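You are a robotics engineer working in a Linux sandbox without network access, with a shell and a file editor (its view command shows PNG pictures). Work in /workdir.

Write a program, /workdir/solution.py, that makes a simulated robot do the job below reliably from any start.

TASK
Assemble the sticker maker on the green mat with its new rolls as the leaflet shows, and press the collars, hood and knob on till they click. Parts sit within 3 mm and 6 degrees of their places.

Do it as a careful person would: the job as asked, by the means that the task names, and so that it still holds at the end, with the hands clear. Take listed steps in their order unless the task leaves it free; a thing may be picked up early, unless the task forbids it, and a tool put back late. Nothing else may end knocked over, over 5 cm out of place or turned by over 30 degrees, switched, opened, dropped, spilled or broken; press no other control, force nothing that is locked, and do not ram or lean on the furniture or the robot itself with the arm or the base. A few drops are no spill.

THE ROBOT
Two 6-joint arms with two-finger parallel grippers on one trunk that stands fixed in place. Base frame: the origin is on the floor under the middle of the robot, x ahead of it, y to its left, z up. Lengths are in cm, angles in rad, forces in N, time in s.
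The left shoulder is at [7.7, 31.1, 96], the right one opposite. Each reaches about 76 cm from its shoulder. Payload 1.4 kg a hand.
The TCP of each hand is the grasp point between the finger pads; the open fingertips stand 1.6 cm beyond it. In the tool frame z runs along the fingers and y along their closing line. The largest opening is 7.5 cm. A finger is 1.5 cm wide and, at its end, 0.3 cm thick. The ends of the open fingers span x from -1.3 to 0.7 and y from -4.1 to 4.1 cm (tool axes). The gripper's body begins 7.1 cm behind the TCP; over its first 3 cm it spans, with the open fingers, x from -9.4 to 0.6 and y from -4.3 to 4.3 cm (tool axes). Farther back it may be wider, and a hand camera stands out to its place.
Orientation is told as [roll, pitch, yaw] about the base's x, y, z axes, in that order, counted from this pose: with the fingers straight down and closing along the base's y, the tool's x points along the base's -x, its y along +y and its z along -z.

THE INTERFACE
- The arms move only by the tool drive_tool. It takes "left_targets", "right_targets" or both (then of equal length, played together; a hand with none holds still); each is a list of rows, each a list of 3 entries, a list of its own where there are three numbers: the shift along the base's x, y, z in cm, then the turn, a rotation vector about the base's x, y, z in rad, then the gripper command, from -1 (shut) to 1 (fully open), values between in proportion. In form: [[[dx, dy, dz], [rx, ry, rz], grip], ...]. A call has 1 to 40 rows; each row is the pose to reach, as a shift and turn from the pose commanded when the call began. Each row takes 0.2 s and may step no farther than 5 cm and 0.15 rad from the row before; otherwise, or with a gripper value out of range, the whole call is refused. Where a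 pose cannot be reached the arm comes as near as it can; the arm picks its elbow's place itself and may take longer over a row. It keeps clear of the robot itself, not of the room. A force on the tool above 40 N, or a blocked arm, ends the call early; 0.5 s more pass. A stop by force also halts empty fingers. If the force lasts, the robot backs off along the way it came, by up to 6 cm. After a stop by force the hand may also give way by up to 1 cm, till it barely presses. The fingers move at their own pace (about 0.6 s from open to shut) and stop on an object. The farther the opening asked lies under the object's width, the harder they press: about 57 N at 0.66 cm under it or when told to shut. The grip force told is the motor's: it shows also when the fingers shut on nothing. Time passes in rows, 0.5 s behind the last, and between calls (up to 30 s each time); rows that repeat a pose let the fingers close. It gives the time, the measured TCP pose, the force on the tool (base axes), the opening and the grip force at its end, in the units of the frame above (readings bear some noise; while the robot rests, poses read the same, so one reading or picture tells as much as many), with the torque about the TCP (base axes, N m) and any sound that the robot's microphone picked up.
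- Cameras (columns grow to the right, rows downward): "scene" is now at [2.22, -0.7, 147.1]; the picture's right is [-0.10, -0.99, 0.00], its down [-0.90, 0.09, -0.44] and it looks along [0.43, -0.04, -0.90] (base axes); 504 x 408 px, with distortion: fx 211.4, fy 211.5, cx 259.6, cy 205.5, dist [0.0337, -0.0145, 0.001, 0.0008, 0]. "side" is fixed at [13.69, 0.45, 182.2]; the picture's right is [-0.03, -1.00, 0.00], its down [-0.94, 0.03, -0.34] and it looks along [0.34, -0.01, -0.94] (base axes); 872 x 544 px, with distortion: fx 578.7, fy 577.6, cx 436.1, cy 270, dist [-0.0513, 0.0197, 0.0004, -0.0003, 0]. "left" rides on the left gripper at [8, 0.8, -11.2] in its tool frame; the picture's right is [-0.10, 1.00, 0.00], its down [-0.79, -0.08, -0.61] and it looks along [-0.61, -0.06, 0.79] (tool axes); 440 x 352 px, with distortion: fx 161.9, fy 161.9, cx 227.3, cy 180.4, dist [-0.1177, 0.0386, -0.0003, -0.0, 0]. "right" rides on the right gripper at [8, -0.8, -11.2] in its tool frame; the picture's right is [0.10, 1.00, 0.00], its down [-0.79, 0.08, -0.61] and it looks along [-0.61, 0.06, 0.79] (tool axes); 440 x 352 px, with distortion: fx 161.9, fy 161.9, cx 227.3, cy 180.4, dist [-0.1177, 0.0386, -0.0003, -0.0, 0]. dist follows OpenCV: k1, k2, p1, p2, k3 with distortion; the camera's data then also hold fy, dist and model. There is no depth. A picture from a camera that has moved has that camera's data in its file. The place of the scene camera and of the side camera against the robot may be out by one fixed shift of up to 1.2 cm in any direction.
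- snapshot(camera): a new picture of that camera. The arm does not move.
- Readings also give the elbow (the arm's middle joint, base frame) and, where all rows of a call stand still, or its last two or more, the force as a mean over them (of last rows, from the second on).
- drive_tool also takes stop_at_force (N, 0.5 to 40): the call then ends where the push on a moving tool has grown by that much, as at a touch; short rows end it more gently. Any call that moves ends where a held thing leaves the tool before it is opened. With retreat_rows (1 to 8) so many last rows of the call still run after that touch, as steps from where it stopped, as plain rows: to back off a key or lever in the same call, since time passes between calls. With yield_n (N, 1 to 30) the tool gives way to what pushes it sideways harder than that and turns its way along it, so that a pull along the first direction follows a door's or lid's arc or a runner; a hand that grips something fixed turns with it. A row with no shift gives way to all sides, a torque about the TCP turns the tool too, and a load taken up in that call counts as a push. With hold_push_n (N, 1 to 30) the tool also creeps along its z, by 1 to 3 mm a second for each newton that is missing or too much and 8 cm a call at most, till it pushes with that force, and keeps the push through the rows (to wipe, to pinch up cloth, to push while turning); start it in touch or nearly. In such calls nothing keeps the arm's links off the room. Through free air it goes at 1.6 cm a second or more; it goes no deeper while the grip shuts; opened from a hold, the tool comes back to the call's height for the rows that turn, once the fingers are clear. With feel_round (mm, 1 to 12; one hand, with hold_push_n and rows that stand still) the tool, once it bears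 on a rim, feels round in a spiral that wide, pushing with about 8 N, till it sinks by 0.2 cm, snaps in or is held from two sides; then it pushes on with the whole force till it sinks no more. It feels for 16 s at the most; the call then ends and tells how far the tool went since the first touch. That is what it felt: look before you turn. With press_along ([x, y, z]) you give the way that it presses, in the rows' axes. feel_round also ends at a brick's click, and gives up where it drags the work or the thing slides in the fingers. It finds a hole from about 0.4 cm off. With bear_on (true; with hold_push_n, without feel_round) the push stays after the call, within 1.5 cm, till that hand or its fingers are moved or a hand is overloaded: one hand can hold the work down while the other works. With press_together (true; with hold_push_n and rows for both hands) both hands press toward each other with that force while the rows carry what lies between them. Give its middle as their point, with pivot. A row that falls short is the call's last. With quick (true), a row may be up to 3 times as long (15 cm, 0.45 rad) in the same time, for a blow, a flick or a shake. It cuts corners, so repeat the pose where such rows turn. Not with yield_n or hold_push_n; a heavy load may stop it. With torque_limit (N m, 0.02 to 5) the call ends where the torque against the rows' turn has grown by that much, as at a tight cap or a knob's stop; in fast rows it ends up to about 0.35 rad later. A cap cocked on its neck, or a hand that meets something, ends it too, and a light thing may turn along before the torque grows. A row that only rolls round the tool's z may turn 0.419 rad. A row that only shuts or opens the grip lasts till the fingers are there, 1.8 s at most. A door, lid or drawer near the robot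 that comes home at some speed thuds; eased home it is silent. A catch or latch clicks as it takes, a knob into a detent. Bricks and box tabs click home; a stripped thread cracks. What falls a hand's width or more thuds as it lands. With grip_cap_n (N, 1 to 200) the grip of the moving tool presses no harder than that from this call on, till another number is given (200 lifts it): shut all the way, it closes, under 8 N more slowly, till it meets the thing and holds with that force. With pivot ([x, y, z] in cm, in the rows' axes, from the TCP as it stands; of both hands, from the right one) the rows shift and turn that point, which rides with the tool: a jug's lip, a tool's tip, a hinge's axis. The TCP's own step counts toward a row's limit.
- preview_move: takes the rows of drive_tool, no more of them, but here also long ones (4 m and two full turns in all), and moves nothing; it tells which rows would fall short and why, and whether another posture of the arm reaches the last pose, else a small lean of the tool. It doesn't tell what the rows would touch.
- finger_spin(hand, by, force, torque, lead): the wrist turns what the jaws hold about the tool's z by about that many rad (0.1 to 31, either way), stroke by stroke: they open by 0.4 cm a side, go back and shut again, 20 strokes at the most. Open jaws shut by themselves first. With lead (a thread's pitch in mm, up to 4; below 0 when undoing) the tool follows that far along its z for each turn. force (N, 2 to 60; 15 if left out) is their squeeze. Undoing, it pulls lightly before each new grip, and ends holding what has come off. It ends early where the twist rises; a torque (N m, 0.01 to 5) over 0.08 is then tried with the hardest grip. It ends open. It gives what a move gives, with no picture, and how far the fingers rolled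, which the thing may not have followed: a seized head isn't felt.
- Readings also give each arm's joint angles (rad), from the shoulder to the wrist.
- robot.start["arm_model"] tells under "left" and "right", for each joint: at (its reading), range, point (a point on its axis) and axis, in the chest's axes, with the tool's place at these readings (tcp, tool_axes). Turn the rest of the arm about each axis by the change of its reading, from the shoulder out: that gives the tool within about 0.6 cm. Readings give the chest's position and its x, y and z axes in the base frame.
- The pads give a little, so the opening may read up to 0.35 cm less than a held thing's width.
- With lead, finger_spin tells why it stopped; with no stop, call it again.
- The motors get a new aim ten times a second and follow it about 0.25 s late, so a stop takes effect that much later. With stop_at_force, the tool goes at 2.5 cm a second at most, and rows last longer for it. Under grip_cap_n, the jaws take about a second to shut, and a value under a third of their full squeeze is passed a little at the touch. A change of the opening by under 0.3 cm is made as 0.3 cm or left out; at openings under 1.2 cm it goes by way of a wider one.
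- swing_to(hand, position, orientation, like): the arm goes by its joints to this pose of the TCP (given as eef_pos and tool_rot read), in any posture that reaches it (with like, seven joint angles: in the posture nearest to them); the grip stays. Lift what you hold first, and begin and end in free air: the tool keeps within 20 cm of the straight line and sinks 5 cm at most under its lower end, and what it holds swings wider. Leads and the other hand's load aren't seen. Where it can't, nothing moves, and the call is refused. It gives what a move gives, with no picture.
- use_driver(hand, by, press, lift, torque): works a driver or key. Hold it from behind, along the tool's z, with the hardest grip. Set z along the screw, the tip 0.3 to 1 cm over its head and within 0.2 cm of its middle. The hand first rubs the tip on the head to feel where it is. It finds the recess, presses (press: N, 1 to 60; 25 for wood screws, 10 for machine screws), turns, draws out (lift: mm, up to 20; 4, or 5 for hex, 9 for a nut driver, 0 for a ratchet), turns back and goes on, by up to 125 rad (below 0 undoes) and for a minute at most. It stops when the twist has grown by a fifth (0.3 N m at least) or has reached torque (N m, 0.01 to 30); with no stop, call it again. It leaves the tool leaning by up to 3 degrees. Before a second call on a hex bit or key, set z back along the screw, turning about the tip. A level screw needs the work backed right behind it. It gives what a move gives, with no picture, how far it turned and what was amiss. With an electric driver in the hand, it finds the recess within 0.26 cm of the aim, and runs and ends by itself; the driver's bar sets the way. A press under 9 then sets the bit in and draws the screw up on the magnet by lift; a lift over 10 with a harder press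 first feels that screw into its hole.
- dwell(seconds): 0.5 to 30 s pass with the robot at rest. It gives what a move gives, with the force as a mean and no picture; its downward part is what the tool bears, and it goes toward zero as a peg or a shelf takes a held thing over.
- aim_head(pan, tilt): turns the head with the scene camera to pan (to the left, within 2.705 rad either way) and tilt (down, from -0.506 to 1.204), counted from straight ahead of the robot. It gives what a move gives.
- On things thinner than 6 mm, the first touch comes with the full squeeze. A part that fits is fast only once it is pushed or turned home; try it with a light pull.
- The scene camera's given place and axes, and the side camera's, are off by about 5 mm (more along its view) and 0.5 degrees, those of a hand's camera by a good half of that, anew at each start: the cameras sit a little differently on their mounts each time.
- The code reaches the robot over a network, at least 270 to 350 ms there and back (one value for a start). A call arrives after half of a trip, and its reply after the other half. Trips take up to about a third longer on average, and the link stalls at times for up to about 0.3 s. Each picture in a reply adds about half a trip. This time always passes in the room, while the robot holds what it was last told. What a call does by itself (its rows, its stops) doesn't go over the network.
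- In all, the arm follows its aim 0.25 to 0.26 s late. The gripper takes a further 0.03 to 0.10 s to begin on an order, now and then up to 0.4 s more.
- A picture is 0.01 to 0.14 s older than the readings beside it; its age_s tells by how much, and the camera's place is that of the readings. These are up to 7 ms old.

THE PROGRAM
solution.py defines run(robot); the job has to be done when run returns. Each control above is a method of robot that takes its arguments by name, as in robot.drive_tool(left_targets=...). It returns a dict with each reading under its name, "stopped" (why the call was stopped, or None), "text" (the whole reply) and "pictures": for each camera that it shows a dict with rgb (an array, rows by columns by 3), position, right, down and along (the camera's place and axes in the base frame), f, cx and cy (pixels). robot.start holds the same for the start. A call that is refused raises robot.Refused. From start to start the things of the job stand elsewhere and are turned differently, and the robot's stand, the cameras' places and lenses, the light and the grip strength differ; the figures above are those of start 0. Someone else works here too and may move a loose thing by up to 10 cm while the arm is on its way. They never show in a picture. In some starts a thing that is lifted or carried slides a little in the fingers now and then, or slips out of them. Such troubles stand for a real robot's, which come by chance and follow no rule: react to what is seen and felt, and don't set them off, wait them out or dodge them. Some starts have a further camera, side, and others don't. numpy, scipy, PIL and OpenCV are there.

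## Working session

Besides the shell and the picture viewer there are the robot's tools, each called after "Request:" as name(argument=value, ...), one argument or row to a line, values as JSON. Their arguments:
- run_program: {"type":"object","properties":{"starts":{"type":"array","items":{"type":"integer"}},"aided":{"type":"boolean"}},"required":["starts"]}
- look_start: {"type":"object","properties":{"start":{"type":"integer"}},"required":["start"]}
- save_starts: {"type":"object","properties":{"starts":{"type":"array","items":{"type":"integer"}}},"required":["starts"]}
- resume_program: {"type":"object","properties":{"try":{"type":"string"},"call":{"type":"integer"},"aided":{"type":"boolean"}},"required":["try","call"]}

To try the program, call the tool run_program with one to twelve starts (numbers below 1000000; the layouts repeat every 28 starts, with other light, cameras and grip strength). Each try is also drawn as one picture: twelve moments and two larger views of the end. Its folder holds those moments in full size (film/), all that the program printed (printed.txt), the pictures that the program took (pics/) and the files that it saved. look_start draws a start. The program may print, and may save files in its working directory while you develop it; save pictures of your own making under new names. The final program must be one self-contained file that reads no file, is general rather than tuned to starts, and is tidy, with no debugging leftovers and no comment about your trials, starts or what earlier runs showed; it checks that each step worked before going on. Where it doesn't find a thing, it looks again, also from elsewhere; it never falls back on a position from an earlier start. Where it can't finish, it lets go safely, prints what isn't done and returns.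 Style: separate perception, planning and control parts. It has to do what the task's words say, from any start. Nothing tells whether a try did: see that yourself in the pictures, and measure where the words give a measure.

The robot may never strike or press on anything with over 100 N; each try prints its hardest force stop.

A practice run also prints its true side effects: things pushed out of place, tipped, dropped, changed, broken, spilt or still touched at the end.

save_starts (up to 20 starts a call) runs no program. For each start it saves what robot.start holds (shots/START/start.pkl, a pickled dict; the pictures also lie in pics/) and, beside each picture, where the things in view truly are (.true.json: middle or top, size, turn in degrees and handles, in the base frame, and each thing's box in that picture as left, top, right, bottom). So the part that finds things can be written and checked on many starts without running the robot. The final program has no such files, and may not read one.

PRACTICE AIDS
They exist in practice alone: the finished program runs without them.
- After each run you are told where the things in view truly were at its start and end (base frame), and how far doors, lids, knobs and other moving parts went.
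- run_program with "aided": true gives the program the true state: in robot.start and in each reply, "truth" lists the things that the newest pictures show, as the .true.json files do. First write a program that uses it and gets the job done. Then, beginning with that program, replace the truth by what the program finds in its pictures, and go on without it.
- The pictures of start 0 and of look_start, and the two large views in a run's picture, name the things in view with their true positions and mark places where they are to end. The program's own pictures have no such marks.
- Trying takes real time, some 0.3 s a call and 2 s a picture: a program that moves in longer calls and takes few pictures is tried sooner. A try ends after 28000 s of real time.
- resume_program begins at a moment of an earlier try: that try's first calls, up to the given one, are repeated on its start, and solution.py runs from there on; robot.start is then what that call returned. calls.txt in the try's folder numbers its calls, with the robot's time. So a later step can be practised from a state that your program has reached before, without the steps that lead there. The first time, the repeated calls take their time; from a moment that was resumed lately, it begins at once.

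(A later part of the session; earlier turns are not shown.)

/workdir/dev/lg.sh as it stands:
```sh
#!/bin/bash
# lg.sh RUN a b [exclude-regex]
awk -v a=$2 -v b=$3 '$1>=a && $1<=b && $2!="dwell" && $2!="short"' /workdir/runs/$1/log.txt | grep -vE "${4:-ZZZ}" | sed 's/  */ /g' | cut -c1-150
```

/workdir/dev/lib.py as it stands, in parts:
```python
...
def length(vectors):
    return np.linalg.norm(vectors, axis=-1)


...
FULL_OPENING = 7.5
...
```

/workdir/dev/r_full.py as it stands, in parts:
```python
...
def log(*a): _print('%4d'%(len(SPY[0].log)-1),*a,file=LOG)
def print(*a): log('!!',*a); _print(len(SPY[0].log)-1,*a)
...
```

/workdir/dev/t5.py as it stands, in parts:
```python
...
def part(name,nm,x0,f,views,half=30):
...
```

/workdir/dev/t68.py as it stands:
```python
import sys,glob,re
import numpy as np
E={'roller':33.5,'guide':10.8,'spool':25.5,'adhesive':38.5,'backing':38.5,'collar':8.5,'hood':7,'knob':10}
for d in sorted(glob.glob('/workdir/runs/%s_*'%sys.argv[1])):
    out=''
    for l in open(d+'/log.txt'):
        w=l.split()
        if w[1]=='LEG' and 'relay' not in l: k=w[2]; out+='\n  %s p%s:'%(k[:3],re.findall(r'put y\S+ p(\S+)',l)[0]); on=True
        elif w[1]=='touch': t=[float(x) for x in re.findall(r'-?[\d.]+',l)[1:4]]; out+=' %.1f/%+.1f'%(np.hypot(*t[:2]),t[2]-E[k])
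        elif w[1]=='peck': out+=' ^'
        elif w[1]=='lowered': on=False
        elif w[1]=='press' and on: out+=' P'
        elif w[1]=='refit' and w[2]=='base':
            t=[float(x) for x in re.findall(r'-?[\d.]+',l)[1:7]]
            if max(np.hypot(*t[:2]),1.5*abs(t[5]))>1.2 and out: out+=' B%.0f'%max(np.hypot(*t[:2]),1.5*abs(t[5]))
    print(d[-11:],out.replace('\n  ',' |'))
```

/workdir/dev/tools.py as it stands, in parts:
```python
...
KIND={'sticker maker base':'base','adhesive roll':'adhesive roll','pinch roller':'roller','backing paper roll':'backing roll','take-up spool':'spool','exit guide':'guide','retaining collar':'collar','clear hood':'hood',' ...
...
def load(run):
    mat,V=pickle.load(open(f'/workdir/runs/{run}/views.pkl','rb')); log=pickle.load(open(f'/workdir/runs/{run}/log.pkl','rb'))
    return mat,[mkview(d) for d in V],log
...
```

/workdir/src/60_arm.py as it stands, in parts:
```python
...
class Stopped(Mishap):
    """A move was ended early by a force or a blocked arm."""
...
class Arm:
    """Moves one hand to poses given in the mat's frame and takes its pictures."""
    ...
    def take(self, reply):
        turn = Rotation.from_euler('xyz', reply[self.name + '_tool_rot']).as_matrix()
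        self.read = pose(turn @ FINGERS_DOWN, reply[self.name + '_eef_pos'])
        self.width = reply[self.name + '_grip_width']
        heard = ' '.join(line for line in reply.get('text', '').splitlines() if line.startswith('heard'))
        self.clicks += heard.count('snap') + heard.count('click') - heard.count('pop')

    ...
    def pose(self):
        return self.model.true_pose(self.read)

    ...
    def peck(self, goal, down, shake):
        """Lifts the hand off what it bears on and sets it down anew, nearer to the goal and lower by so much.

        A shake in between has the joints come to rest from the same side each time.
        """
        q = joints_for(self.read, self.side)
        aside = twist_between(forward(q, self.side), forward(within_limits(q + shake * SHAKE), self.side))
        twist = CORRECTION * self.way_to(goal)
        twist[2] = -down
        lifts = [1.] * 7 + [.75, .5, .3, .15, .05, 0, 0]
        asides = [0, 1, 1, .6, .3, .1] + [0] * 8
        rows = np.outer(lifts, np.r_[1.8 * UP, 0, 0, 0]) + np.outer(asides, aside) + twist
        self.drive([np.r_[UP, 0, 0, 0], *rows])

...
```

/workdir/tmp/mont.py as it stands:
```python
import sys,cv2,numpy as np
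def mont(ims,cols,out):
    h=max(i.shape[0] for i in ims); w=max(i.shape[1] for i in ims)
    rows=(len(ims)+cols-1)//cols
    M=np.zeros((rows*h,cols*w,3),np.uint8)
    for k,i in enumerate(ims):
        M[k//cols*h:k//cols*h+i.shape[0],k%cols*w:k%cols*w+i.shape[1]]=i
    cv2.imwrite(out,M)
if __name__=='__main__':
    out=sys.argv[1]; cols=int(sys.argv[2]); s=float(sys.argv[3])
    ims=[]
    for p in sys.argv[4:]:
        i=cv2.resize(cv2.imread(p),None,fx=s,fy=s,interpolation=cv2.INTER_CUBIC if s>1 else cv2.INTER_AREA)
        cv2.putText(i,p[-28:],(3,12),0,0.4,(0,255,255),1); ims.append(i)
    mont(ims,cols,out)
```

```bash
cd /workdir/dev; ./lg.sh 043_start20 36 90 | cut -c1-150; ./lg.sh 043_start27 95 150 | cut -c1-150; python t68.py 043 | cut -c1-600
```

```text
 39 LEG collar left c9.8 w2.4 take y-1 p9 [-16.03 10.03] t44 put y50 p-35 [-8. 4.] t0 relay
 41 refit collar [0.1 -0.2 -0.8 | -0.1 0.5 -0.1] 0.82 n151 T(-0.5 -0.1 0.8 t44/43) 
 43 refit collar [0.0 -0.0 -0.1 | 0.0 0.0 0.0] 0.82 n151 T(-0.5 -0.1 0.9 t44/43) 
 50 refit collar [0.0 0.0 0.0 | 0.0 0.0 0.0] 0.00 n0 T(-0.5 -0.1 0.9 t44/43) OFFGRID
 50 !! Note: the collar is not to be seen from here.
 51 LEG collar right c9.7 w2.4 take y-2 p8 [-16.03 10.01] t43 put y140 p-35 [-8. 4.] t0 relay
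 54 refit collar [-0.2 0.2 0.6 | 0.4 0.7 0.4] 0.79 n194 T(-0.4 -0.3 0.2 t44/43) 
 56 refit collar [-0.1 0.1 0.1 | 0.4 0.4 0.4] 0.75 n158 T(-0.3 -0.3 0.1 t44/42) 
 61 refit collar [0.0 0.0 0.0 | 0.0 0.0 0.0] 0.00 n0 T(-0.3 -0.3 0.1 t44/42) OFFGRID
 61 !! Note: the collar is not to be seen from here.
 62 LEG collar right c11.1 w2.4 take y14 p6 [-16.05 10.04] t42 put y140 p-35 [-8. 4.] t0 relay
 64 refit collar [-0.1 0.1 -0.2 | 0.5 1.0 0.5] 0.78 n205 T(-0.3 -0.3 0.3 t44/41) 
 66 refit collar [-0.2 0.2 -0.0 | 0.7 2.0 0.7] 0.78 n199 T(-0.1 -0.4 0.2 t44/39) 
 69 refit collar [-0.6 0.1 0.4 | 0.7 1.9 0.6] 0.74 n147 T(0.3 -0.5 -0.2 t44/37) 
 71 refit collar [-0.1 0.0 0.1 | 0.2 0.1 0.1] 0.63 n172 T(0.3 -0.5 -0.3 t44/37) 
 71 grasp [0.2 -0.8 2.3 | 0.3 0.6 0.4]
 73 held [-0.6 -0.0 -2.1 | 0.0 0.6 -0.1] [-0.0 1.7 0.0 | 1.0 0.0 0.7] 2.29
 75 inhand w2.28 T(-1.4 0.0 1.7 t25/37) 
 77 inhand w2.28 T(-0.7 -0.0 1.6 t13/1) 
 79 inhand w2.28 T(-0.7 0.6 1.6 t14/0) 
 85 refit collar [-1.8 -1.4 -0.0 | 0.0 0.0 0.0] 0.93 n47 T(0.2 -0.3 0.3 t0/0) 
 85 LEG roller left c4.7 w2.0 take y-37 p10 [-8.27 13.42] t0 put y-40 p10 [5.73 2.28] t0 
 88 refit roller [-0.0 -0.1 -0.0 | -0.0 -0.0 0.0] 0.75 n66 T(-0.3 -0.1 -0.0 t0/0) 
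 90 refit roller [-0.0 -0.1 -0.0 | -0.0 0.0 0.0] 0.59 n69 T(-0.3 0.0 -0.0 t0/0) 
 97 LEG knob right c9.9 w3.3 take y45 p2 [-16.57 -16.82] t19 put y30 p-15 [-10. -16.] t0 relay
 99 refit knob [-0.0 0.4 0.1 | 1.4 0.3 0.5] 0.67 n225 T(-0.6 -1.1 2.6 t24/20) 
 101 refit knob [-0.3 0.8 0.3 | 2.7 1.2 1.0] 0.63 n230 T(-0.4 -1.4 2.4 t24/20) 
 105 refit knob [0.7 1.1 -0.8 | 2.8 -1.3 0.6] 0.54 n225 T(-1.0 -2.1 3.3 t24/22) 
 107 refit knob [1.3 -0.1 -0.8 | -1.9 -2.3 -1.2] 0.48 n241 T(-1.9 -2.4 4.1 t23/23) 
 107 !! Note: there is no room to take the knob as it lies.
 108 LEG knob left c10.5 w3.3 take y27 p8 [-16.4 -16.58] t23 put y-40 p-15 [-12. 4.] t0 relay
 111 refit knob [0.1 -0.5 0.1 | -2.6 0.2 -0.9] 0.46 n253 T(-2.0 -2.3 4.0 t23/22) 
 113 refit knob [-0.3 -3.4 2.7 | -9.6 -4.1 1.5] 0.47 n267 T(-1.2 -0.1 1.4 t23/24) 
 120 refit knob [0.0 0.0 0.0 | 0.0 0.0 0.0] 0.00 n0 T(-1.2 -0.1 1.4 t23/24) OFFGRID
 120 !! Note: the knob is not to be seen from here.
 121 LEG knob right c9.7 w3.3 take y0 p4 [-16.41 -16.98] t24 put y50 p-20 [-10. -16.] t0 relay
 124 refit knob [-0.0 -0.4 0.7 | -0.6 -0.9 -0.3] 0.49 n257 T(-1.0 0.2 0.8 t23/25) 
 126 refit knob [0.2 0.3 -0.4 | 0.4 0.1 0.2] 0.41 n238 T(-1.2 -0.1 1.2 t23/25) 
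 133 refit knob [0.3 0.3 -0.4 | 0.2 -0.1 0.1] 0.42 n201 T(-1.5 -0.4 1.6 t23/25) 
 133 grasp [0.1 0.3 0.6 | 0.3 -0.2 0.2]
 137 held [-0.7 0.0 -0.7 | 0.0 -0.2 -0.1] [-0.0 -0.1 0.0 | 0.2 0.0 0.1] 3.29
 139 inhand w3.29 T(-1.7 -0.5 1.6 t23/25) 
 141 inhand w3.29 T(-0.1 -0.8 1.5 t1/1) 
 143 inhand w3.29 T(-0.1 -0.1 1.5 t1/0) 
 148 refit knob [-0.6 -1.8 -0.0 | 0.0 -0.0 -0.0] 0.66 n60 T(0.2 -0.5 0.0 t0/0) 
 148 LEG roller left c4.8 w2.0 take y-11 p15 [ 3.93 18.33] t0 put y-71 p15 [ 7.36 -1.04] t0 
043_start16  |rol p30: 2.1/+0.0 ^ 1.3/-0.3 P P P 0.8/-8.2 |rol p40: 0.5/-5.2 |gui p0: 0.5/-1.8 P 0.6/-7.0 |spo p5: 0.2/-3.6 |adh p25: 0.9/-2.1 P P 0.6/-5.3 |bac p5: 0.5/-5.0 |col p20: 1.0/-4.3 |col p20: 0.6/-0.7 P 0.5/-16.8 |hoo p6: 0.6/-3.3 |kno p10: 0.7/-5.2
043_start19  |bas p38: B1 |rol p20: 0.5/-0.5 P 0.6/-9.8 |rol p35: 3.4/-0.8 ^ 3.5/-0.4 ^ 1.1/-0.6 P 1.9/-5.4 |gui p25: 0.4/-1.4 P 0.5/-2.0 ^ 1.1/+0.0 P 0.5/-4.0 |spo p20: 1.6/+0.6 P 0.3/-2.3 ^ 3.4/+0.4 ^ 0.6/-0.6 P 0.4/-5.1 |adh p10: 2.5/+1.5 ^ 4.4/+8.9 ^ 1.3/+0.5 P P P 1.8/+0.4 ^ 0.1/-1.6 P 0.4/-5.8 |bac p25: 2.2/-0.1 ^ 5.1/+8.3 ^ 2.1/-0.2 ^ 0.6/-4.3 |col p15: 0.8/-2.1 P 0.7/-7.0 |col p25: 1.4/-0.9 P 0.9/-7.2 |hoo p22: 0.6/-2.4 P P 0.2/-2.2 ^ 0.6/+2.1 P 0.1/-2.3 ^ 0.4/-1.5 P 0.6/-4.8 |kno p20: B1 1.1/+1.8 P P P 1.3/+1.8 ^ 0.7/-1.7 P 1.3/-5.3
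043_start20  |rol p10: 0.7/-5.4 |rol p15: 0.4/-5.5 |gui p15: 0.4/-4.4 |spo p5: 3.5/+0.3 ^ 2.4/+0.3 ^ 1.1/-0.8 P 0.9/-5.0 |adh p10: 0.7/-3.5 |bac p20: 1.1/+0.0 P P P 2.1/+0.2 ^ 0.9/+0.0 P P P 1.4/+0.0 ^ 1.2/+0.1 P P P 1.3/+0.1 ^ 1.1/-0.1 P P P 0.6/-4.4 |col p5: 0.6/-1.2 P 0.3/-6.4 |col p20: 3.2/+0.3 ^ 3.8/+0.4 ^ 0.6/-0.9 P 0.6/-5.7 |hoo p14: 1.4/-0.3 P 0.3/-4.5 |kno p15: 1.3/+0.1 P 0.5/-8.0
043_start21  |bas p22: |rol p-15: 0.8/-0.7 P P P 0.3/-9.6 |rol p-10: 0.7/-5.6 |gui p30: 0.6/-2.7 |spo p30: 4.5/+2.1 ^ 5.0/+0.3 ^ 0.7/+0.0 P 0.6/-5.6 |adh p30: 2.2/+0.6 ^ 8.5/+9.6 ^ 0.9/-1.9 P 0.9/-8.0 |bac p20: 0.9/-3.0 |col p10: 1.2/+0.1 P 0.2/-5.8 |col p10: 1.1/+0.1 P 0.3/-6.6 |hoo p30: 1.4/-0.4 P 0.5/-4.6 |kno p30: 2.1/+0.5 ^ 4.4/+1.2 ^ 1.8/+0.8 P P P 1.3/+1.5 ^ 0.8/-0.2 P 0.8/-4.2
043_start22  |rol p15: 1.2/-0.6 P 0.5/-6.9 |rol p10: 0.5/-3.9 |gui p10: 1.8/-0.6 P P P 2.0/-0.6 ^ 0.6/-3.1 |spo p40: 0.3/-3.7 |adh p45: 0.7/-0.4 P 0.8/-10.8 |bac p40: 2.7/+0.3 ^ 2.5/+0.3 ^ 1.8/+0.3 P P P 3.1/+0.4 ^ 2.2/+0.3 ^ 0.4/-1.1 P 0.4/-6.0 |col p25: 1.4/-1.4 P 1.3/-7.4 |col p30: 1.0/-0.6 P 1.0/-6.9 |hoo p14: 1.2/+1.1 P 0.8/-2.0 ^ 0.4/-2.4 P P P 0.2/-2.5 |kno p20: 0.9/-0.1 P 0.4/-8.5
043_start23  |rol p40: 1.0/-1.7 P P 1.0/-5.9 |rol p40: 2.1/+0.5 ^ 3.4/+0.5 ^ 1.6/+0.6 P P P 1.8/+0.4 ^ 0.7/-0.4 P 0.6/-9.2 |gui p10: 1.0/-5.3 |spo p50: 1.9/-0.7 P 0.4/-10.5 |adh p35: 0.7/-2.3 P 0.2/-9.6 |bac p25: 0.6/-4.5 |col p30: |col p35: 0.5/-0.3 P P P 0.6/-0.3 ^ 1.0/-0.3 P P P 2.0/-0.3 ^ 1.3/-0.2 P P P 1.2/-1.6 ^ 1.6/-0.2 ^ 0.7/-0.3 P P P 0.8/-0.3 0.9/-0.5 ^ 2.3/-0.3 P P P 1.6/-3.9 |col p20: 0.5/-2.9 |hoo p22: B2 B2 0.2/-1.4 P P 0.4/-4.9 |kno p20: 2.3/+0.8 ^ 1.1/+1.0 P P P 1.2/+1.0 ^ 0.9/+1.1 P P P 0.5/-2.7
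043_start24  |rol p10: 2.1/+0.2 ^ 2.9/+0.2 ^ 0.2/-2.0 P 0.4/-5.7 |rol p10: 1.4/+0.0 P 0.5/-6.2 |gui p10: 0.9/-6.6 |spo p-10: 0.6/-3.1 |adh p10: 1.5/+0.0 P P P 0.6/-14.4 |bac p5: 1.2/+0.3 P P P 1.1/+0.4 ^ 3.9/+8.9 ^ 0.5/-7.1 |col p10: 1.1/+0.4 P P 0.3/-5.4 |col p15: 0.9/-1.0 P 0.1/-6.9 |hoo p30: 0.7/-2.0 P 0.4/-5.3 |kno p20: 0.6/-0.3 P 0.8/-6.6
043_start27  |bas p22: |rol p15: 1.7/-0.2 P P P 0.4/-10.4 |rol p15: 2.6/+0.2 ^ 0.4/-3.4 |gui p25: 1.2/-0.5 P 0.3/-9.5 |spo p20: 1.0/-5.5 |adh p5: 0.7/+0.4 P P 0.3/-8.1 |bac p10: 0.6/-4.7 |col p15: 2.1/+0.4 ^ 0.7/-0.2 P 0.2/-6.9 |col p-5: 3.4/+0.4 ^ 1.9/+0.5 P P P 2.0/+0.6 ^ 0.6/-0.5 P 0.6/-6.1 |hoo p22: 0.9/-1.6 P 0.4/-5.4 |kno p20: |kno p20: 1.4/+0.5 P P 0.5/-8.0
```

```bash
cd /workdir/runs; grep -h "slipped out\|has slid" 0[2-4][0-9]_*/printed.txt | sed 's/^[0-9]* //' | sort | uniq -c; ls -d 02[0-9]_* 03[0-9]_* 04[0-9]_* | wc -l; cd ../dev; cat > t70.py <<'E'
from tools import *
import re
for f in sorted(glob.glob('/workdir/runs/0[2-4][0-9]_*/log.txt')):
    T=open(f).read(); ms=re.findall(r'(\d+) !! Note: the (.*) slipped out',T)
    if not ms or not os.path.exists(f[:-3]+'pkl'): continue
    L=pickle.load(open(f[:-3]+'pkl','rb'))
    for n,k in ms:
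        n=int(n); r=L[n][2]; arm='left' if 'left_targets' in L[n][1] else 'right'
        if L[n][0]!='drive_tool': print(f[14:25],n,k,L[n][0]); continue
        after=[(t['centre'],t['tilt']) for e in L[n+1:n+14] for t in e[2].get('truth') or [] if KIND.get(t['name'])==k]
        p=np.array(r[arm+'_eef_pos']); a=min(after,key=lambda x:length(np.array(x[0])-p)) if after else None
        print(f[14:25],n,k,'tcp',p.round(),'rows',len(L[n][1][arm+'_targets']),(r['stopped'] or '')[:18],a,'LEFT []' in T)
E
python t70.py
```

```text
      2 Note: the adhesive roll slipped out of the fingers.
      1 Note: the collar slipped out of the fingers.
      3 Note: the guide slipped out of the fingers.
      7 Note: the hood slipped out of the fingers.
      1 Note: the knob slipped out of the fingers.
      1 Note: the roller slipped out of the fingers.
      1 Note: the spool slipped out of the fingers.
      1 The backing roll has slid in the fingers.
      1 The base has slid in the fingers.
      9 The collar has slid in the fingers.
     11 The guide has slid in the fingers.
      1 The hood has slid in the fingers.
67
021_start14 134 guide tcp [ 45. -20.  82.] rows 1  ([43.2, -19.8, 76.1], 90) False
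021_start7/ 132 guide tcp [46. -7. 81.] rows 1  ([44.7, -7.1, 76.7], 109) False
022_start2/ 178 adhesive roll tcp [48.  6. 87.] rows 7 stopped in row 5 ( ([49.3, 11.8, 76.8], 0) False
022_start8/ 364 hood tcp [45.  5. 90.] rows 6 stopped in row 5 ( ([43.3, 4.8, 80.0], 10) False
024_start0/ 614 hood tcp [ 60. -24.  86.] rows 22 stopped in row 6 ( ([60.8, -24.3, 78.5], 0) True
024_start10 208 adhesive roll tcp [45. 24. 87.] rows 26 stopped in row 5 ( ([45.1, 24.1, 76.8], 0) TrueTraceback (most recent call last):
  File "/workdir/dev/t70.py", line 8, in <module>
    n=int(n); r=L[n][2]; arm='left' if 'left_targets' in L[n][1] else 'right'
                ~^^^
IndexError: list index out of range
```

```bash
cd /workdir/dev; sed -i 's/np.r_\[1.8 \* UP, 0, 0, 0\]/np.r_[2.4 * UP, 0, 0, 0]/; s/self.drive(\[np.r_\[UP, 0, 0, 0\], \*rows\])/self.drive([np.r_[1.5 * UP, 0, 0, 0], *rows])/; s/\[.75, .5, .3, .15, .05, 0, 0\]/[.75, .55, .38, .23, .11, .04, 0, 0]/; s/\[0, 1, 1, .6, .3, .1\] + \[0\] \* 8/[0, 1, 1, .6, .3, .1] + [0] * 9/' ../src/60_arm.py; grep -n "def peck" -A14 ../src/60_arm.py; cat spy.py; sed 's/>900/>1000/' r_full.py > r_drop.py; cat >> r_drop.py <<'E'

DROPS=[]; _drive=Arm.drive; _run=run
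def drop_drive(arm,twists):
    s=ME[0]
    if arm.load and len(twists)>14 and arm.load.part.kind in DROPS and not arm.load.tries:
        DROPS.remove(arm.load.part.kind); k=RNG.integers(4,8); g=float(np.clip(2*(arm.width+1.2)/FULL_OPENING-1,-1,1))
        rows=[[list(map(float,t[:3])),list(map(float,t[3:])),-1. if i<k else g] for i,t in enumerate(twists[:k+3])]
        arm.take(arm.robot.drive_tool(**{arm.name+'_targets':rows})); print('TEST DROP',arm.load.part.kind,arm.pose[:3,3].round())
        _drive(arm,[np.zeros(6)]); raise Stopped('test')
    _drive(arm,twists)
Arm.drive=drop_drive
def run(robot):
    global RNG
    RNG=np.random.default_rng(int(abs(sum(robot.start['left_eef_pos']))*100))
    DROPS.extend(RNG.choice(['roller','guide','spool','adhesive roll','backing roll','collar','hood','knob','guide','spool','knob','hood'],2,replace=False))
    _run(robot)
E
python build.py r_drop.py
```

```text
168:    def peck(self, goal, down, shake):
169-        """Lifts the hand off what it bears on and sets it down anew, nearer to the goal and lower by so much.
170-
171-        A shake in between has the joints come to rest from the same side each time.
172-        """
173-        q = joints_for(self.read, self.side)
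174-        aside = twist_between(forward(q, self.side), forward(within_limits(q + shake * SHAKE), self.side))
175-        twist = CORRECTION * self.way_to(goal)
176-        twist[2] = -down
177-        lifts = [1.] * 7 + [.75, .55, .38, .23, .11, .04, 0, 0]
178-        asides = [0, 1, 1, .6, .3, .1] + [0] * 9
179-        rows = np.outer(lifts, np.r_[2.4 * UP, 0, 0, 0]) + np.outer(asides, aside) + twist
180-        self.drive([np.r_[1.5 * UP, 0, 0, 0], *rows])
181-
182-    def lean(self, twist):
import pickle
np.set_printoptions(precision=2,suppress=True,linewidth=170)
class Spy:
    def __init__(s,robot):
        s.r=robot; s.start=robot.start; s.Refused=robot.Refused; s.log=[('start',{},robot.start)]; s.truth=robot.start.get('truth')
    def __getattr__(s,n):
        def f(**k):
            r=getattr(s.r,n)(**k); s.log.append((n,k,r))
            if r.get('truth'): s.truth=r['truth']
            return r
        return f
    def save(s): pickle.dump(s.log,open('log.pkl','wb'))
2305 lines
```

Request:
run_program(
  starts=[28,29,30,31,32,33,34,35,36,37],
  aided=true,
)

```text
start 28: the program ran to its end; ended at 930 s after 520 calls; force stops 0; side effects: none; picture: runs/044_start28/film.png
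truly, at the start (base frame, cm): sticker maker base middle [62.2, -4.1, 77.8], turned -16.0 degrees; adhesive roll middle [55.5, 19.4, 76.8], turned -180.0 degrees; pinch roller middle [39.9, -4.6, 76.8], turned -124.0 degrees; backing paper roll middle [47.7, 11.1, 76.8], turned -178.0 degrees; pinch roller middle [68.1, 18.9, 76.8], turned 40.0 degrees; take-up spool middle [47.0, 27.4, 78.2], turned -85.0 degrees; exit guide middle [44.5, -8.0, 76.9], turned -90.0 degrees; retaining collar middle [38.3, 25.3, 75.0], turned -49.0 degrees; retaining collar middle [39.5, 14.7, 75.4], turned 162.0 degrees; clear hood middle [61.0, -24.2, 78.5], turned -90.0 degrees; winding knob middle [41.4, -18.8, 75.8], turned -122.0 degrees; green project board middle [55.0, -2.0, 74.9], turned -90.0 degrees
truly, at the end (base frame, cm): sticker maker base middle [57.1, -6.2, 77.8], turned -2.0 degrees; adhesive roll middle [52.2, -2.8, 77.8], turned 122.0 degrees; pinch roller middle [58.3, -5.2, 77.8], turned -95.0 degrees; backing paper roll middle [52.0, -9.3, 77.8], turned -174.0 degrees; pinch roller middle [58.3, -7.3, 77.8], turned 66.0 degrees; take-up spool middle [62.7, -2.9, 79.2], turned -150.0 degrees; exit guide middle [62.6, -8.0, 77.9], turned 179.0 degrees; retaining collar middle [52.2, -2.8, 80.3], turned -167.0 degrees; retaining collar middle [52.0, -9.4, 80.3], turned 116.0 degrees; clear hood middle [57.1, -6.2, 79.6], turned -2.0 degrees; winding knob middle [62.7, -2.9, 82.3], turned -92.0 degrees
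79 Note: the collar slipped out of the fingers.
240 The adhesive roll is no longer where it was.
240 Note: the adhesive roll has been moved.
291 TEST DROP backing roll [-5.  4. 13.]
292 Note: test.
292 Note: the backing roll slipped out of the fingers.
404 TEST DROP hood [  5. -21.  21.]
405 Note: test.
405 Note: the hood slipped out of the fingers.
520 LEFT []

start 29: the program ran to its end; ended at 765 s after 420 calls; force stops 0; side effects: none; picture: runs/044_start29/film.png
truly, at the start (base frame, cm): sticker maker base middle [43.5, 3.0, 77.8], turned -90.0 degrees; adhesive roll middle [54.7, 25.2, 76.8], turned -142.0 degrees; pinch roller middle [34.5, 28.0, 76.8], turned 17.0 degrees; backing paper roll middle [56.9, 12.7, 76.6], turned -159.0 degrees; pinch roller middle [41.9, 16.0, 76.8], turned 73.0 degrees; take-up spool middle [47.9, 16.8, 78.2], turned -71.0 degrees; exit guide middle [29.5, -3.0, 76.9], turned -90.0 degrees; retaining collar middle [32.5, -7.3, 75.4], turned -96.0 degrees; retaining collar middle [50.1, 35.7, 75.4], turned 45.0 degrees; clear hood middle [47.1, -16.9, 78.5], turned 17.0 degrees; winding knob middle [23.4, 8.9, 75.6], turned 70.0 degrees; green project board middle [40.0, 3.0, 74.9], turned -90.0 degrees
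truly, at the end (base frame, cm): sticker maker base middle [43.4, 3.0, 77.8], turned -90.0 degrees; adhesive roll middle [46.7, 8.0, 77.8], turned 146.0 degrees; pinch roller middle [42.4, 1.8, 77.8], turned 26.0 degrees; backing paper roll middle [40.2, 8.0, 77.8], turned -147.0 degrees; pinch roller middle [44.5, 1.8, 77.8], turned 42.0 degrees; take-up spool middle [46.9, -2.5, 79.2], turned -96.0 degrees; exit guide middle [41.9, -2.6, 77.9], turned -89.0 degrees; retaining collar middle [40.2, 8.0, 80.3], turned -68.0 degrees; retaining collar middle [46.8, 8.0, 80.3], turned 9.0 degrees; clear hood middle [43.5, 3.0, 79.6], turned -90.0 degrees; winding knob middle [46.9, -2.5, 82.3], turned 15.0 degrees
52 TEST DROP backing roll [ 9. 21. 10.]
53 Note: test.
53 Note: the backing roll slipped out of the fingers.
281 TEST DROP collar [11. 22. 11.]
282 Note: test.
282 Note: the collar slipped out of the fingers.
420 LEFT []

start 30: the program ran to its end; ended at 756 s after 421 calls; force stops 0; side effects: none; picture: runs/044_start30/film.png
truly, at the start (base frame, cm): sticker maker base middle [42.7, -4.9, 77.8], turned -90.0 degrees; adhesive roll middle [56.4, 10.7, 76.6], turned -103.0 degrees; pinch roller middle [45.6, 13.7, 76.8], turned 63.0 degrees; backing paper roll middle [27.9, 23.1, 76.8], turned -180.0 degrees; pinch roller middle [38.3, 18.7, 76.8], turned -102.0 degrees; take-up spool middle [54.2, -6.3, 78.2], turned -102.0 degrees; exit guide middle [28.7, -10.8, 76.9], turned -90.0 degrees; retaining collar middle [36.5, 23.0, 75.4], turned 88.0 degrees; retaining collar middle [52.7, -0.1, 75.4], turned 84.0 degrees; clear hood middle [43.6, -28.7, 78.5], turned 0.0 degrees; winding knob middle [29.7, -28.6, 75.8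], turned 161.0 degrees; green project board middle [39.3, -4.9, 74.9], turned -90.0 degrees; sticker maker leaflet middle [72.0, -10.7, 87.3], turned -88.0 degrees
truly, at the end (base frame, cm): sticker maker base middle [42.7, -4.9, 77.8], turned -90.0 degrees; adhesive roll middle [46.0, 0.0, 77.8], turned -140.0 degrees; pinch roller middle [43.8, -6.2, 77.8], turned 58.0 degrees; backing paper roll middle [39.4, 0.1, 77.8], turned -166.0 degrees; pinch roller middle [41.6, -6.1, 77.8], turned -78.0 degrees; take-up spool middle [46.1, -10.5, 79.2], turned -129.0 degrees; exit guide middle [41.1, -10.5, 77.9], turned -90.0 degrees; retaining collar middle [46.1, 0.1, 80.3], turned 60.0 degrees; retaining collar middle [39.5, 0.1, 80.3], turned 97.0 degrees; clear hood middle [42.7, -4.9, 79.6], turned -91.0 degrees; winding knob middle [46.1, -10.5, 82.3], turned -137.0 degrees
179 The adhesive roll is no longer where it was.
179 Note: the adhesive roll has been moved.
327 TEST DROP hood [  5. -22.  19.]
328 Note: test.
328 Note: the hood slipped out of the fingers.
381 TEST DROP knob [ -8. -23.  12.]
382 Note: test.
382 Note: the knob slipped out of the fingers.
421 LEFT []

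start 31: the program ran to its end; ended at 1635 s after 901 calls; force stops 1, the hardest at 40 N; side effects: none; picture: runs/044_start31/film.png
truly, at the start (base frame, cm): sticker maker base middle [54.3, 5.5, 77.8], turned 166.0 degrees; adhesive roll middle [32.2, 20.5, 76.8], turned 107.0 degrees; pinch roller middle [31.7, -2.3, 76.8], turned -68.0 degrees; backing paper roll middle [50.2, 31.5, 76.8], turned 135.0 degrees; pinch roller middle [60.8, 28.9, 76.8], turned 42.0 degrees; take-up spool middle [34.3, -22.3, 78.2], turned -95.0 degrees; exit guide middle [34.5, -3.0, 76.9], turned -90.0 degrees; retaining collar middle [29.8, -9.6, 75.4], turned 5.0 degrees; retaining collar middle [61.5, 21.0, 75.1], turned 24.0 degrees; clear hood middle [51.0, -19.2, 78.5], turned -90.0 degrees; winding knob middle [40.4, -11.7, 75.8], turned -155.0 degrees; green project board middle [45.0, 3.0, 74.9], turned -90.0 degrees
truly, at the end (base frame, cm): sticker maker base middle [49.1, 9.9, 77.8], turned 164.0 degrees; adhesive roll middle [53.0, 5.3, 77.8], turned 47.0 degrees; pinch roller middle [47.7, 9.2, 77.8], turned -130.0 degrees; backing paper roll middle [54.8, 11.6, 77.8], turned -158.0 degrees; pinch roller middle [48.3, 11.1, 77.8], turned -69.0 degrees; take-up spool middle [42.9, 8.1, 79.2], turned -61.0 degrees; exit guide middle [44.2, 12.9, 77.9], turned 164.0 degrees; retaining collar middle [54.8, 11.6, 80.3], turned 50.0 degrees; retaining collar middle [53.0, 5.3, 80.3], turned 6.0 degrees; clear hood middle [49.1, 9.8, 79.6], turned 164.0 degrees; winding knob middle [42.9, 8.1, 82.3], turned -128.0 degrees
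77 Note: the hand does not get to the collar.
89 Note: the hand does not get to the collar.
111 Note: the hand does not get to the collar.
124 Note: the hand does not get to the collar.
259 TEST DROP spool [ -3. -14.  14.]
260 Note: test.
260 Note: the spool slipped out of the fingers.
338 Note: the left hand was stopped (stopped in row 1 (left hand): the force on the tool passed its limit at 40 N (the readings are from after the stop); the commanded pose is now the measured one).
357 The backing roll has slid in the fingers.
473 Note: the backing roll does not go onto its place.
479 The backing roll has slid in the fingers.
481 Note: the hand does not get to the place of the backing roll.
509 Note: the base is not where it was.
654 The hood has slid in the fingers.
764 Note: the hood does not go onto its place.
856 TEST DROP knob [-4. -9. 12.]
857 Note: test.
857 Note: the knob slipped out of the fingers.
901 LEFT []

start 32: the program ran to its end; ended at 1274 s after 519 calls; force stops 0; side effects: none; picture: runs/044_start32/film.png
truly, at the start (base frame, cm): sticker maker base middle [53.5, -7.0, 77.8], turned -90.0 degrees; adhesive roll middle [67.4, 22.6, 76.5], turned 106.0 degrees; pinch roller middle [30.9, -2.7, 75.0], turned 90.0 degrees; backing paper roll middle [65.5, 15.0, 76.8], turned 177.0 degrees; pinch roller middle [46.4, 24.5, 76.8], turned -47.0 degrees; take-up spool middle [71.0, -7.9, 76.1], turned -88.0 degrees; exit guide middle [39.5, -13.0, 76.9], turned -90.0 degrees; retaining collar middle [34.3, 22.0, 75.4], turned 85.0 degrees; retaining collar middle [39.7, 20.8, 75.4], turned -105.0 degrees; clear hood middle [59.8, -31.4, 78.5], turned -78.0 degrees; winding knob middle [35.4, -30.8, 75.8], turned 160.0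 degrees; green project board middle [50.0, -7.0, 74.9], turned -90.0 degrees
truly, at the end (base frame, cm): sticker maker base middle [53.5, -7.0, 77.8], turned -90.0 degrees; adhesive roll middle [56.0, 10.9, 76.8], turned 98.0 degrees; pinch roller middle [20.3, -2.6, 5.6], turned -27.0 degrees; backing paper roll middle [65.5, 15.0, 76.8], turned 177.0 degrees; pinch roller middle [54.6, -8.2, 77.8], turned -21.0 degrees; take-up spool middle [40.1, 6.9, 78.2], turned -177.0 degrees; exit guide middle [39.5, -13.0, 76.9], turned -90.0 degrees; retaining collar middle [34.3, 22.0, 75.4], turned 85.0 degrees; retaining collar middle [39.7, 20.8, 75.4], turned -106.0 degrees; clear hood middle [59.8, -31.4, 78.5], turned -78.0 degrees; winding knob middle [35.4, -30.8, 75.8], turned 159.0 degrees
46 Note: the hand does not get to the roller.
53 Note: the right hand does not get where it should.
75 TEST DROP roller [-23.   8.  15.]
76 Note: test.
76 Note: the roller slipped out of the fingers.
208 Note: the left hand was stopped (stopped in row 5 (left hand): the held thing left the tool; the commanded pose is now the measured one).
208 Note: the spool slipped out of the fingers.
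284 The roller is no longer where it was.
284 Note: the roller has been moved.
518 Cannot go on: the roller is not to be found
519 LEFT ['roller', 'guide', 'spool', 'adhesive roll', 'backing roll', 'collar', 'collar', 'hood', 'knob']

start 33: the program ran to its end; ended at 1007 s after 522 calls; force stops 0; side effects: none; picture: runs/044_start33/film.png
truly, at the start (base frame, cm): sticker maker base middle [48.7, 0.0, 77.8], turned 25.0 degrees; adhesive roll middle [38.5, 22.2, 76.8], turned -105.0 degrees; pinch roller middle [57.9, 16.8, 75.0], turned 88.0 degrees; backing paper roll middle [30.4, 26.0, 76.8], turned -175.0 degrees; pinch roller middle [47.9, 33.5, 75.0], turned 12.0 degrees; take-up spool middle [23.7, 6.3, 78.2], turned 113.0 degrees; exit guide middle [28.9, -7.9, 76.9], turned -89.0 degrees; retaining collar middle [53.3, 28.9, 75.4], turned -111.0 degrees; retaining collar middle [34.3, 16.1, 75.4], turned -104.0 degrees; clear hood middle [43.7, -20.8, 78.5], turned -167.0 degrees; winding knob middle [28.9, -13.5, 75.8], turned -74.0 degrees; green project board middle [39.3, -1.8, 74.9], turned -89.0 degrees; sticker maker leaflet middle [73.7, -3.3, 87.3], turned -88.0 degrees
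truly, at the end (base frame, cm): sticker maker base middle [43.3, 2.2, 77.8], turned 25.0 degrees; adhesive roll middle [37.3, 3.2, 77.8], turned -129.0 degrees; pinch roller middle [44.8, 1.7, 77.8], turned -62.0 degrees; backing paper roll middle [40.1, -2.9, 77.8], turned 139.0 degrees; pinch roller middle [43.8, 3.7, 77.8], turned -125.0 degrees; take-up spool middle [46.8, 7.6, 79.2], turned -166.0 degrees; exit guide middle [49.0, 3.1, 77.9], turned -155.0 degrees; retaining collar middle [40.0, -2.9, 80.3], turned -153.0 degrees; retaining collar middle [37.3, 3.2, 80.3], turned -118.0 degrees; clear hood middle [43.2, 2.2, 79.6], turned 24.0 degrees; winding knob middle [46.8, 7.6, 82.3], turned -43.0 degrees
95 The adhesive roll is no longer where it was.
262 TEST DROP spool [-13.   7.  14.]
263 Note: test.
263 Note: the spool slipped out of the fingers.
374 TEST DROP collar [-3. 13. 11.]
375 Note: test.
375 Note: the collar slipped out of the fingers.
446 Note: the hood is not where it was.
471 The hood has slid in the fingers.
522 LEFT []

start 34: the program ran to its end; ended at 1013 s after 535 calls; force stops 0; side effects: none; picture: runs/044_start34/film.png
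truly, at the start (base frame, cm): sticker maker base middle [56.7, 6.9, 77.8], turned 177.0 degrees; adhesive roll middle [67.0, 25.3, 76.6], turned 108.0 degrees; pinch roller middle [61.0, 18.6, 76.8], turned -120.0 degrees; backing paper roll middle [34.9, 34.7, 76.8], turned -2.0 degrees; pinch roller middle [52.6, 17.5, 76.8], turned -115.0 degrees; take-up spool middle [34.7, 24.6, 78.2], turned -155.0 degrees; exit guide middle [39.1, 2.3, 76.9], turned -91.0 degrees; retaining collar middle [47.8, 40.3, 75.4], turned -125.0 degrees; retaining collar middle [51.5, 26.0, 75.4], turned 30.0 degrees; clear hood middle [54.7, -16.5, 78.5], turned -108.0 degrees; winding knob middle [38.6, 15.3, 75.8], turned -129.0 degrees; green project board middle [49.8, 8.1, 74.9], turned -91.0 degrees
truly, at the end (base frame, cm): sticker maker base middle [51.6, 8.1, 77.8], turned 177.0 degrees; adhesive roll middle [56.5, 4.5, 77.8], turned 83.0 degrees; pinch roller middle [50.5, 9.1, 77.8], turned 159.0 degrees; backing paper roll middle [56.9, 11.1, 77.8], turned -102.0 degrees; pinch roller middle [50.4, 7.1, 77.8], turned -156.0 degrees; take-up spool middle [45.9, 4.9, 79.2], turned -162.0 degrees; exit guide middle [46.2, 10.0, 77.9], turned 177.0 degrees; retaining collar middle [56.8, 11.1, 80.3], turned -166.0 degrees; retaining collar middle [56.5, 4.5, 80.3], turned 12.0 degrees; clear hood middle [51.7, 8.1, 79.6], turned 177.0 degrees; winding knob middle [45.9, 4.9, 82.3], turned 144.0 degrees
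299 Note: the backing roll is not where it was.
443 TEST DROP hood [  5. -25.  19.]
444 Note: test.
444 Note: the hood slipped out of the fingers.
496 TEST DROP knob [-5. -1. 12.]
497 Note: test.
497 Note: the knob slipped out of the fingers.
535 LEFT []

start 35: the program ran to its end; ended at 743 s after 418 calls; force stops 0; side effects: none; picture: runs/044_start35/film.png
truly, at the start (base frame, cm): sticker maker base middle [48.3, -1.5, 77.8], turned -89.0 degrees; adhesive roll middle [28.8, 22.7, 76.8], turned -124.0 degrees; pinch roller middle [36.0, 25.1, 76.8], turned -92.0 degrees; backing paper roll middle [55.1, 24.6, 76.8], turned -88.0 degrees; pinch roller middle [59.0, 6.6, 76.8], turned 174.0 degrees; take-up spool middle [29.4, 11.5, 78.2], turned 166.0 degrees; exit guide middle [34.5, -7.8, 76.9], turned -89.0 degrees; retaining collar middle [29.9, 5.9, 75.4], turned -78.0 degrees; retaining collar middle [58.1, 19.1, 75.4], turned 43.0 degrees; clear hood middle [52.2, -25.0, 78.5], turned 95.0 degrees; winding knob middle [33.9, -24.2, 75.8], turned -175.0 degrees; green project board middle [44.9, -1.6, 74.9], turned -89.0 degrees
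truly, at the end (base frame, cm): sticker maker base middle [48.2, -1.5, 77.8], turned -88.0 degrees; adhesive roll middle [51.4, 3.6, 77.8], turned -4.0 degrees; pinch roller middle [49.3, -2.6, 77.8], turned -130.0 degrees; backing paper roll middle [44.9, 3.4, 77.8], turned -118.0 degrees; pinch roller middle [47.3, -2.7, 77.8], turned -164.0 degrees; take-up spool middle [51.9, -6.8, 79.2], turned 112.0 degrees; exit guide middle [46.9, -7.1, 77.9], turned -88.0 degrees; retaining collar middle [44.8, 3.4, 80.3], turned -54.0 degrees; retaining collar middle [51.4, 3.6, 80.3], turned 38.0 degrees; clear hood middle [48.3, -1.5, 79.6], turned -88.0 degrees; winding knob middle [51.9, -6.8, 82.3], turned -167.0 degrees
107 TEST DROP guide [-3. -5. 11.]
108 Note: test.
108 Note: the guide slipped out of the fingers.
183 TEST DROP adhesive roll [-13.  22.  12.]
184 Note: test.
184 Note: the adhesive roll slipped out of the fingers.
206 The adhesive roll has slid in the fingers.
228 The adhesive roll has slid in the fingers.
304 The collar has slid in the fingers.
418 LEFT []

start 36: the program ran to its end; ended at 761 s after 423 calls; force stops 0; side effects: none; picture: runs/044_start36/film.png
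truly, at the start (base frame, cm): sticker maker base middle [55.1, 4.3, 77.8], turned -121.0 degrees; adhesive roll middle [56.9, 27.8, 76.8], turned -91.0 degrees; pinch roller middle [38.3, 22.9, 76.8], turned 126.0 degrees; backing paper roll middle [32.1, 9.5, 76.8], turned -2.0 degrees; pinch roller middle [38.6, 29.0, 76.8], turned 43.0 degrees; take-up spool middle [33.7, -21.7, 78.2], turned -79.0 degrees; exit guide middle [34.3, -2.8, 76.9], turned -91.0 degrees; retaining collar middle [37.2, 16.0, 75.4], turned 40.0 degrees; retaining collar middle [34.2, 24.8, 75.4], turned 170.0 degrees; clear hood middle [50.5, -19.3, 78.5], turned -91.0 degrees; winding knob middle [34.4, -11.5, 75.8], turned -148.0 degrees; green project board middle [44.9, 3.0, 74.9], turned -91.0 degrees
truly, at the end (base frame, cm): sticker maker base middle [48.8, 7.0, 77.8], turned -121.0 degrees; adhesive roll middle [54.3, 9.5, 77.8], turned -106.0 degrees; pinch roller middle [49.2, 5.4, 77.8], turned 105.0 degrees; backing paper roll middle [48.6, 12.9, 77.8], turned 10.0 degrees; pinch roller middle [47.4, 6.5, 77.8], turned 11.0 degrees; take-up spool middle [49.0, 0.5, 79.2], turned -58.0 degrees; exit guide middle [44.5, 3.1, 77.9], turned -121.0 degrees; retaining collar middle [54.3, 9.5, 80.3], turned 88.0 degrees; retaining collar middle [48.7, 13.0, 80.3], turned 156.0 degrees; clear hood middle [48.9, 7.0, 79.6], turned -121.0 degrees; winding knob middle [49.0, 0.5, 82.3], turned -126.0 degrees
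67 TEST DROP roller [-2. 15. 11.]
68 Note: test.
68 Note: the roller slipped out of the fingers.
293 TEST DROP collar [-6. 12. 11.]
294 Note: test.
294 Note: the collar slipped out of the fingers.
423 LEFT []

start 37: the program ran to its end; ended at 809 s after 364 calls; force stops 0; side effects: none; picture: runs/044_start37/film.png
truly, at the start (base frame, cm): sticker maker base middle [58.2, 6.1, 77.8], turned -92.0 degrees; adhesive roll middle [59.3, 34.4, 76.8], turned -92.0 degrees; pinch roller middle [41.0, 21.3, 76.8], turned 120.0 degrees; backing paper roll middle [51.6, 23.0, 76.8], turned 26.0 degrees; pinch roller middle [49.1, 31.3, 76.8], turned 121.0 degrees; take-up spool middle [43.0, 7.8, 78.2], turned -27.0 degrees; exit guide middle [44.0, 0.7, 76.9], turned -92.0 degrees; retaining collar middle [43.8, 16.5, 75.4], turned 158.0 degrees; retaining collar middle [42.3, 30.3, 75.4], turned -144.0 degrees; clear hood middle [62.2, -18.9, 78.5], turned -138.0 degrees; winding knob middle [71.6, 3.6, 75.5], turned -118.0 degrees; green project board middle [54.7, 6.3, 74.9], turned -92.0 degrees
truly, at the end (base frame, cm): sticker maker base middle [63.1, 19.8, 77.8], turned -93.0 degrees; adhesive roll middle [59.3, 34.4, 76.8], turned -92.0 degrees; pinch roller middle [62.0, 18.7, 77.8], turned 143.0 degrees; backing paper roll middle [51.6, 23.0, 76.8], turned 26.0 degrees; pinch roller middle [64.1, 18.6, 77.8], turned 114.0 degrees; take-up spool middle [42.9, 7.8, 78.2], turned -27.0 degrees; exit guide middle [56.6, -3.9, 76.9], turned 178.0 degrees; retaining collar middle [43.8, 16.5, 75.4], turned 158.0 degrees; retaining collar middle [42.3, 30.3, 75.4], turned -144.0 degrees; clear hood middle [62.2, -18.9, 78.5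], turned -138.0 degrees; winding knob middle [69.7, 3.8, 75.8], turned -118.0 degrees
60 Note: there is no room to take the knob as it lies.
74 TEST DROP knob [10. -3.  6.]
75 Note: test.
75 Note: the knob slipped out of the fingers.
168 TEST DROP guide [ 1.  2. 11.]
169 Note: test.
169 Note: the guide slipped out of the fingers.
193 Note: the fingers did not shut on the guide.
219 Note: the fingers did not shut on the guide.
244 Note: the fingers did not shut on the guide.
320 Note: the fingers did not shut on the guide.
363 Cannot go on: too much went amiss
364 LEFT ['guide', 'spool', 'adhesive roll', 'backing roll', 'collar', 'collar', 'hood', 'knob']
```

```bash
cd /workdir/dev; ./lg.sh 044_start32 30 80 | cut -c1-170; echo; ./lg.sh 044_start37 165 250 | cut -c1-170
```

```text
 38 LEG roller left c14.0 w2.0 take y-180 p-30 [-17.18 4.26] t90 put y-0 p60 [-10. 4.] t0 relay
 42 refit roller [-0.4 -0.1 -0.0 | 0.0 -0.0 -0.1] 0.68 n213 T(0.2 0.6 0.0 t90/90) 
 44 refit roller [0.1 0.2 -0.0 | 0.0 -0.0 0.2] 0.66 n200 T(0.1 0.5 0.0 t90/90) 
 46 !! Note: the hand does not get to the roller.
 47 LEG roller right c14.3 w2.0 take y-179 p-30 [-17.21 4.27] t90 put y-10 p60 [-10. 4.] t0 relay
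 53 !! Note: the right hand does not get where it should.
 54 LEG roller left c16.1 w2.0 take y-179 p-30 [-17.21 4.27] t90 put y-0 p60 [-10. 4.] t0 relay
 59 refit roller [0.1 0.1 -0.0 | 0.0 0.0 0.1] 0.66 n201 T(0.0 0.4 0.0 t90/90) 
 61 refit roller [0.1 0.1 -0.0 | 0.0 -0.0 0.1] 0.66 n189 T(-0.1 0.3 0.0 t90/90) 
 64 refit roller [-0.0 -0.0 -0.0 | 0.0 -0.0 -0.0] 0.66 n192 T(-0.1 0.3 0.0 t90/90) 
 66 refit roller [-0.0 -0.1 -0.0 | 0.0 -0.0 -0.2] 0.68 n195 T(-0.0 0.3 0.0 t90/90) 
 69 refit roller [-0.0 0.0 -0.0 | 0.0 -0.0 -0.0] 0.68 n198 T(0.0 0.3 0.0 t90/90) 
 70 grasp [0.1 0.3 1.6 | -0.1 0.1 0.2]
 72 held [-0.4 -0.0 -1.4 | -0.0 0.1 -0.0] [0.0 0.1 0.0 | 0.7 -0.0 -1.2] 1.89
 74 inhand w1.89 T(-0.7 -0.4 0.0 t90/90) 
 75 !! TEST DROP roller [-23. 8. 15.]
 76 !! Note: test.
 76 !! Note: the roller slipped out of the fingers.

 165 held [-0.4 0.0 -0.8 | -0.0 -0.1 -0.0] [0.0 -0.8 0.0 | -0.2 -0.0 0.1] 3.29
 167 inhand w3.29 T(-0.0 0.9 0.5 t1/1) 
 168 !! TEST DROP guide [ 1. 2. 11.]
 169 !! Note: test.
 169 !! Note: the guide slipped out of the fingers.
 183 LEG guide left c27.2 w3.4 take y-90 p46 [-4.33 -6.43] t90 put y-150 p-44 [-2. -2.] t0 relay
 185 refit guide [-0.2 -0.1 0.0 | -0.0 -0.0 -0.3] 0.41 n320 T(2.8 3.0 0.1 t90/90) 
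 187 refit guide [0.1 6.0 0.0 | 0.0 0.0 0.1] 0.44 n298 T(2.8 -3.1 0.1 t90/90) 
 191 refit guide [-0.0 -0.1 0.0 | 0.0 0.0 -0.0] 0.43 n266 T(2.8 -3.0 0.1 t90/90) 
 191 grasp [-0.0 -1.3 -1.4 | 0.1 0.3 -0.0]
 193 !! Note: the fingers did not shut on the guide.
 207 LEG guide right c34.6 w3.4 take y91 p26 [-4.48 -2.51] t90 put y-0 p26 [ 0. -12.] t90 relay
 210 refit guide [0.0 -0.0 -0.0 | -0.0 -0.0 0.1] 0.41 n327 T(2.9 3.7 0.1 t90/90) 
 212 refit guide [0.1 0.1 -0.0 | -0.0 -0.0 0.2] 0.39 n314 T(2.8 3.6 0.1 t90/90) 
 216 refit guide [0.1 0.1 0.0 | -0.0 -0.0 -0.0] 0.39 n307 T(2.7 3.5 0.1 t90/90) 
 217 grasp [0.3 0.8 0.2 | 0.0 0.0 0.1]
 219 !! Note: the fingers did not shut on the guide.
 233 LEG guide right c36.5 w3.4 take y90 p46 [-4.55 -1.86] t90 put y-0 p46 [ 2. -4.] t90 relay
 235 refit guide [-0.2 -0.1 -0.0 | 0.0 -0.0 0.3] 0.46 n306 T(2.9 -2.9 0.1 t90/90) 
 237 refit guide [0.0 -0.1 -0.0 | -0.0 -0.0 0.0] 0.51 n280 T(2.9 -2.8 0.1 t90/90) 
 241 refit guide [0.1 0.0 -0.0 | -0.0 -0.0 -0.2] 0.50 n252 T(2.9 -2.8 0.1 t90/90) 
 242 grasp [-0.8 1.0 -0.9 | -0.1 0.0 -0.1]
 244 !! Note: the fingers did not shut on the guide.
```

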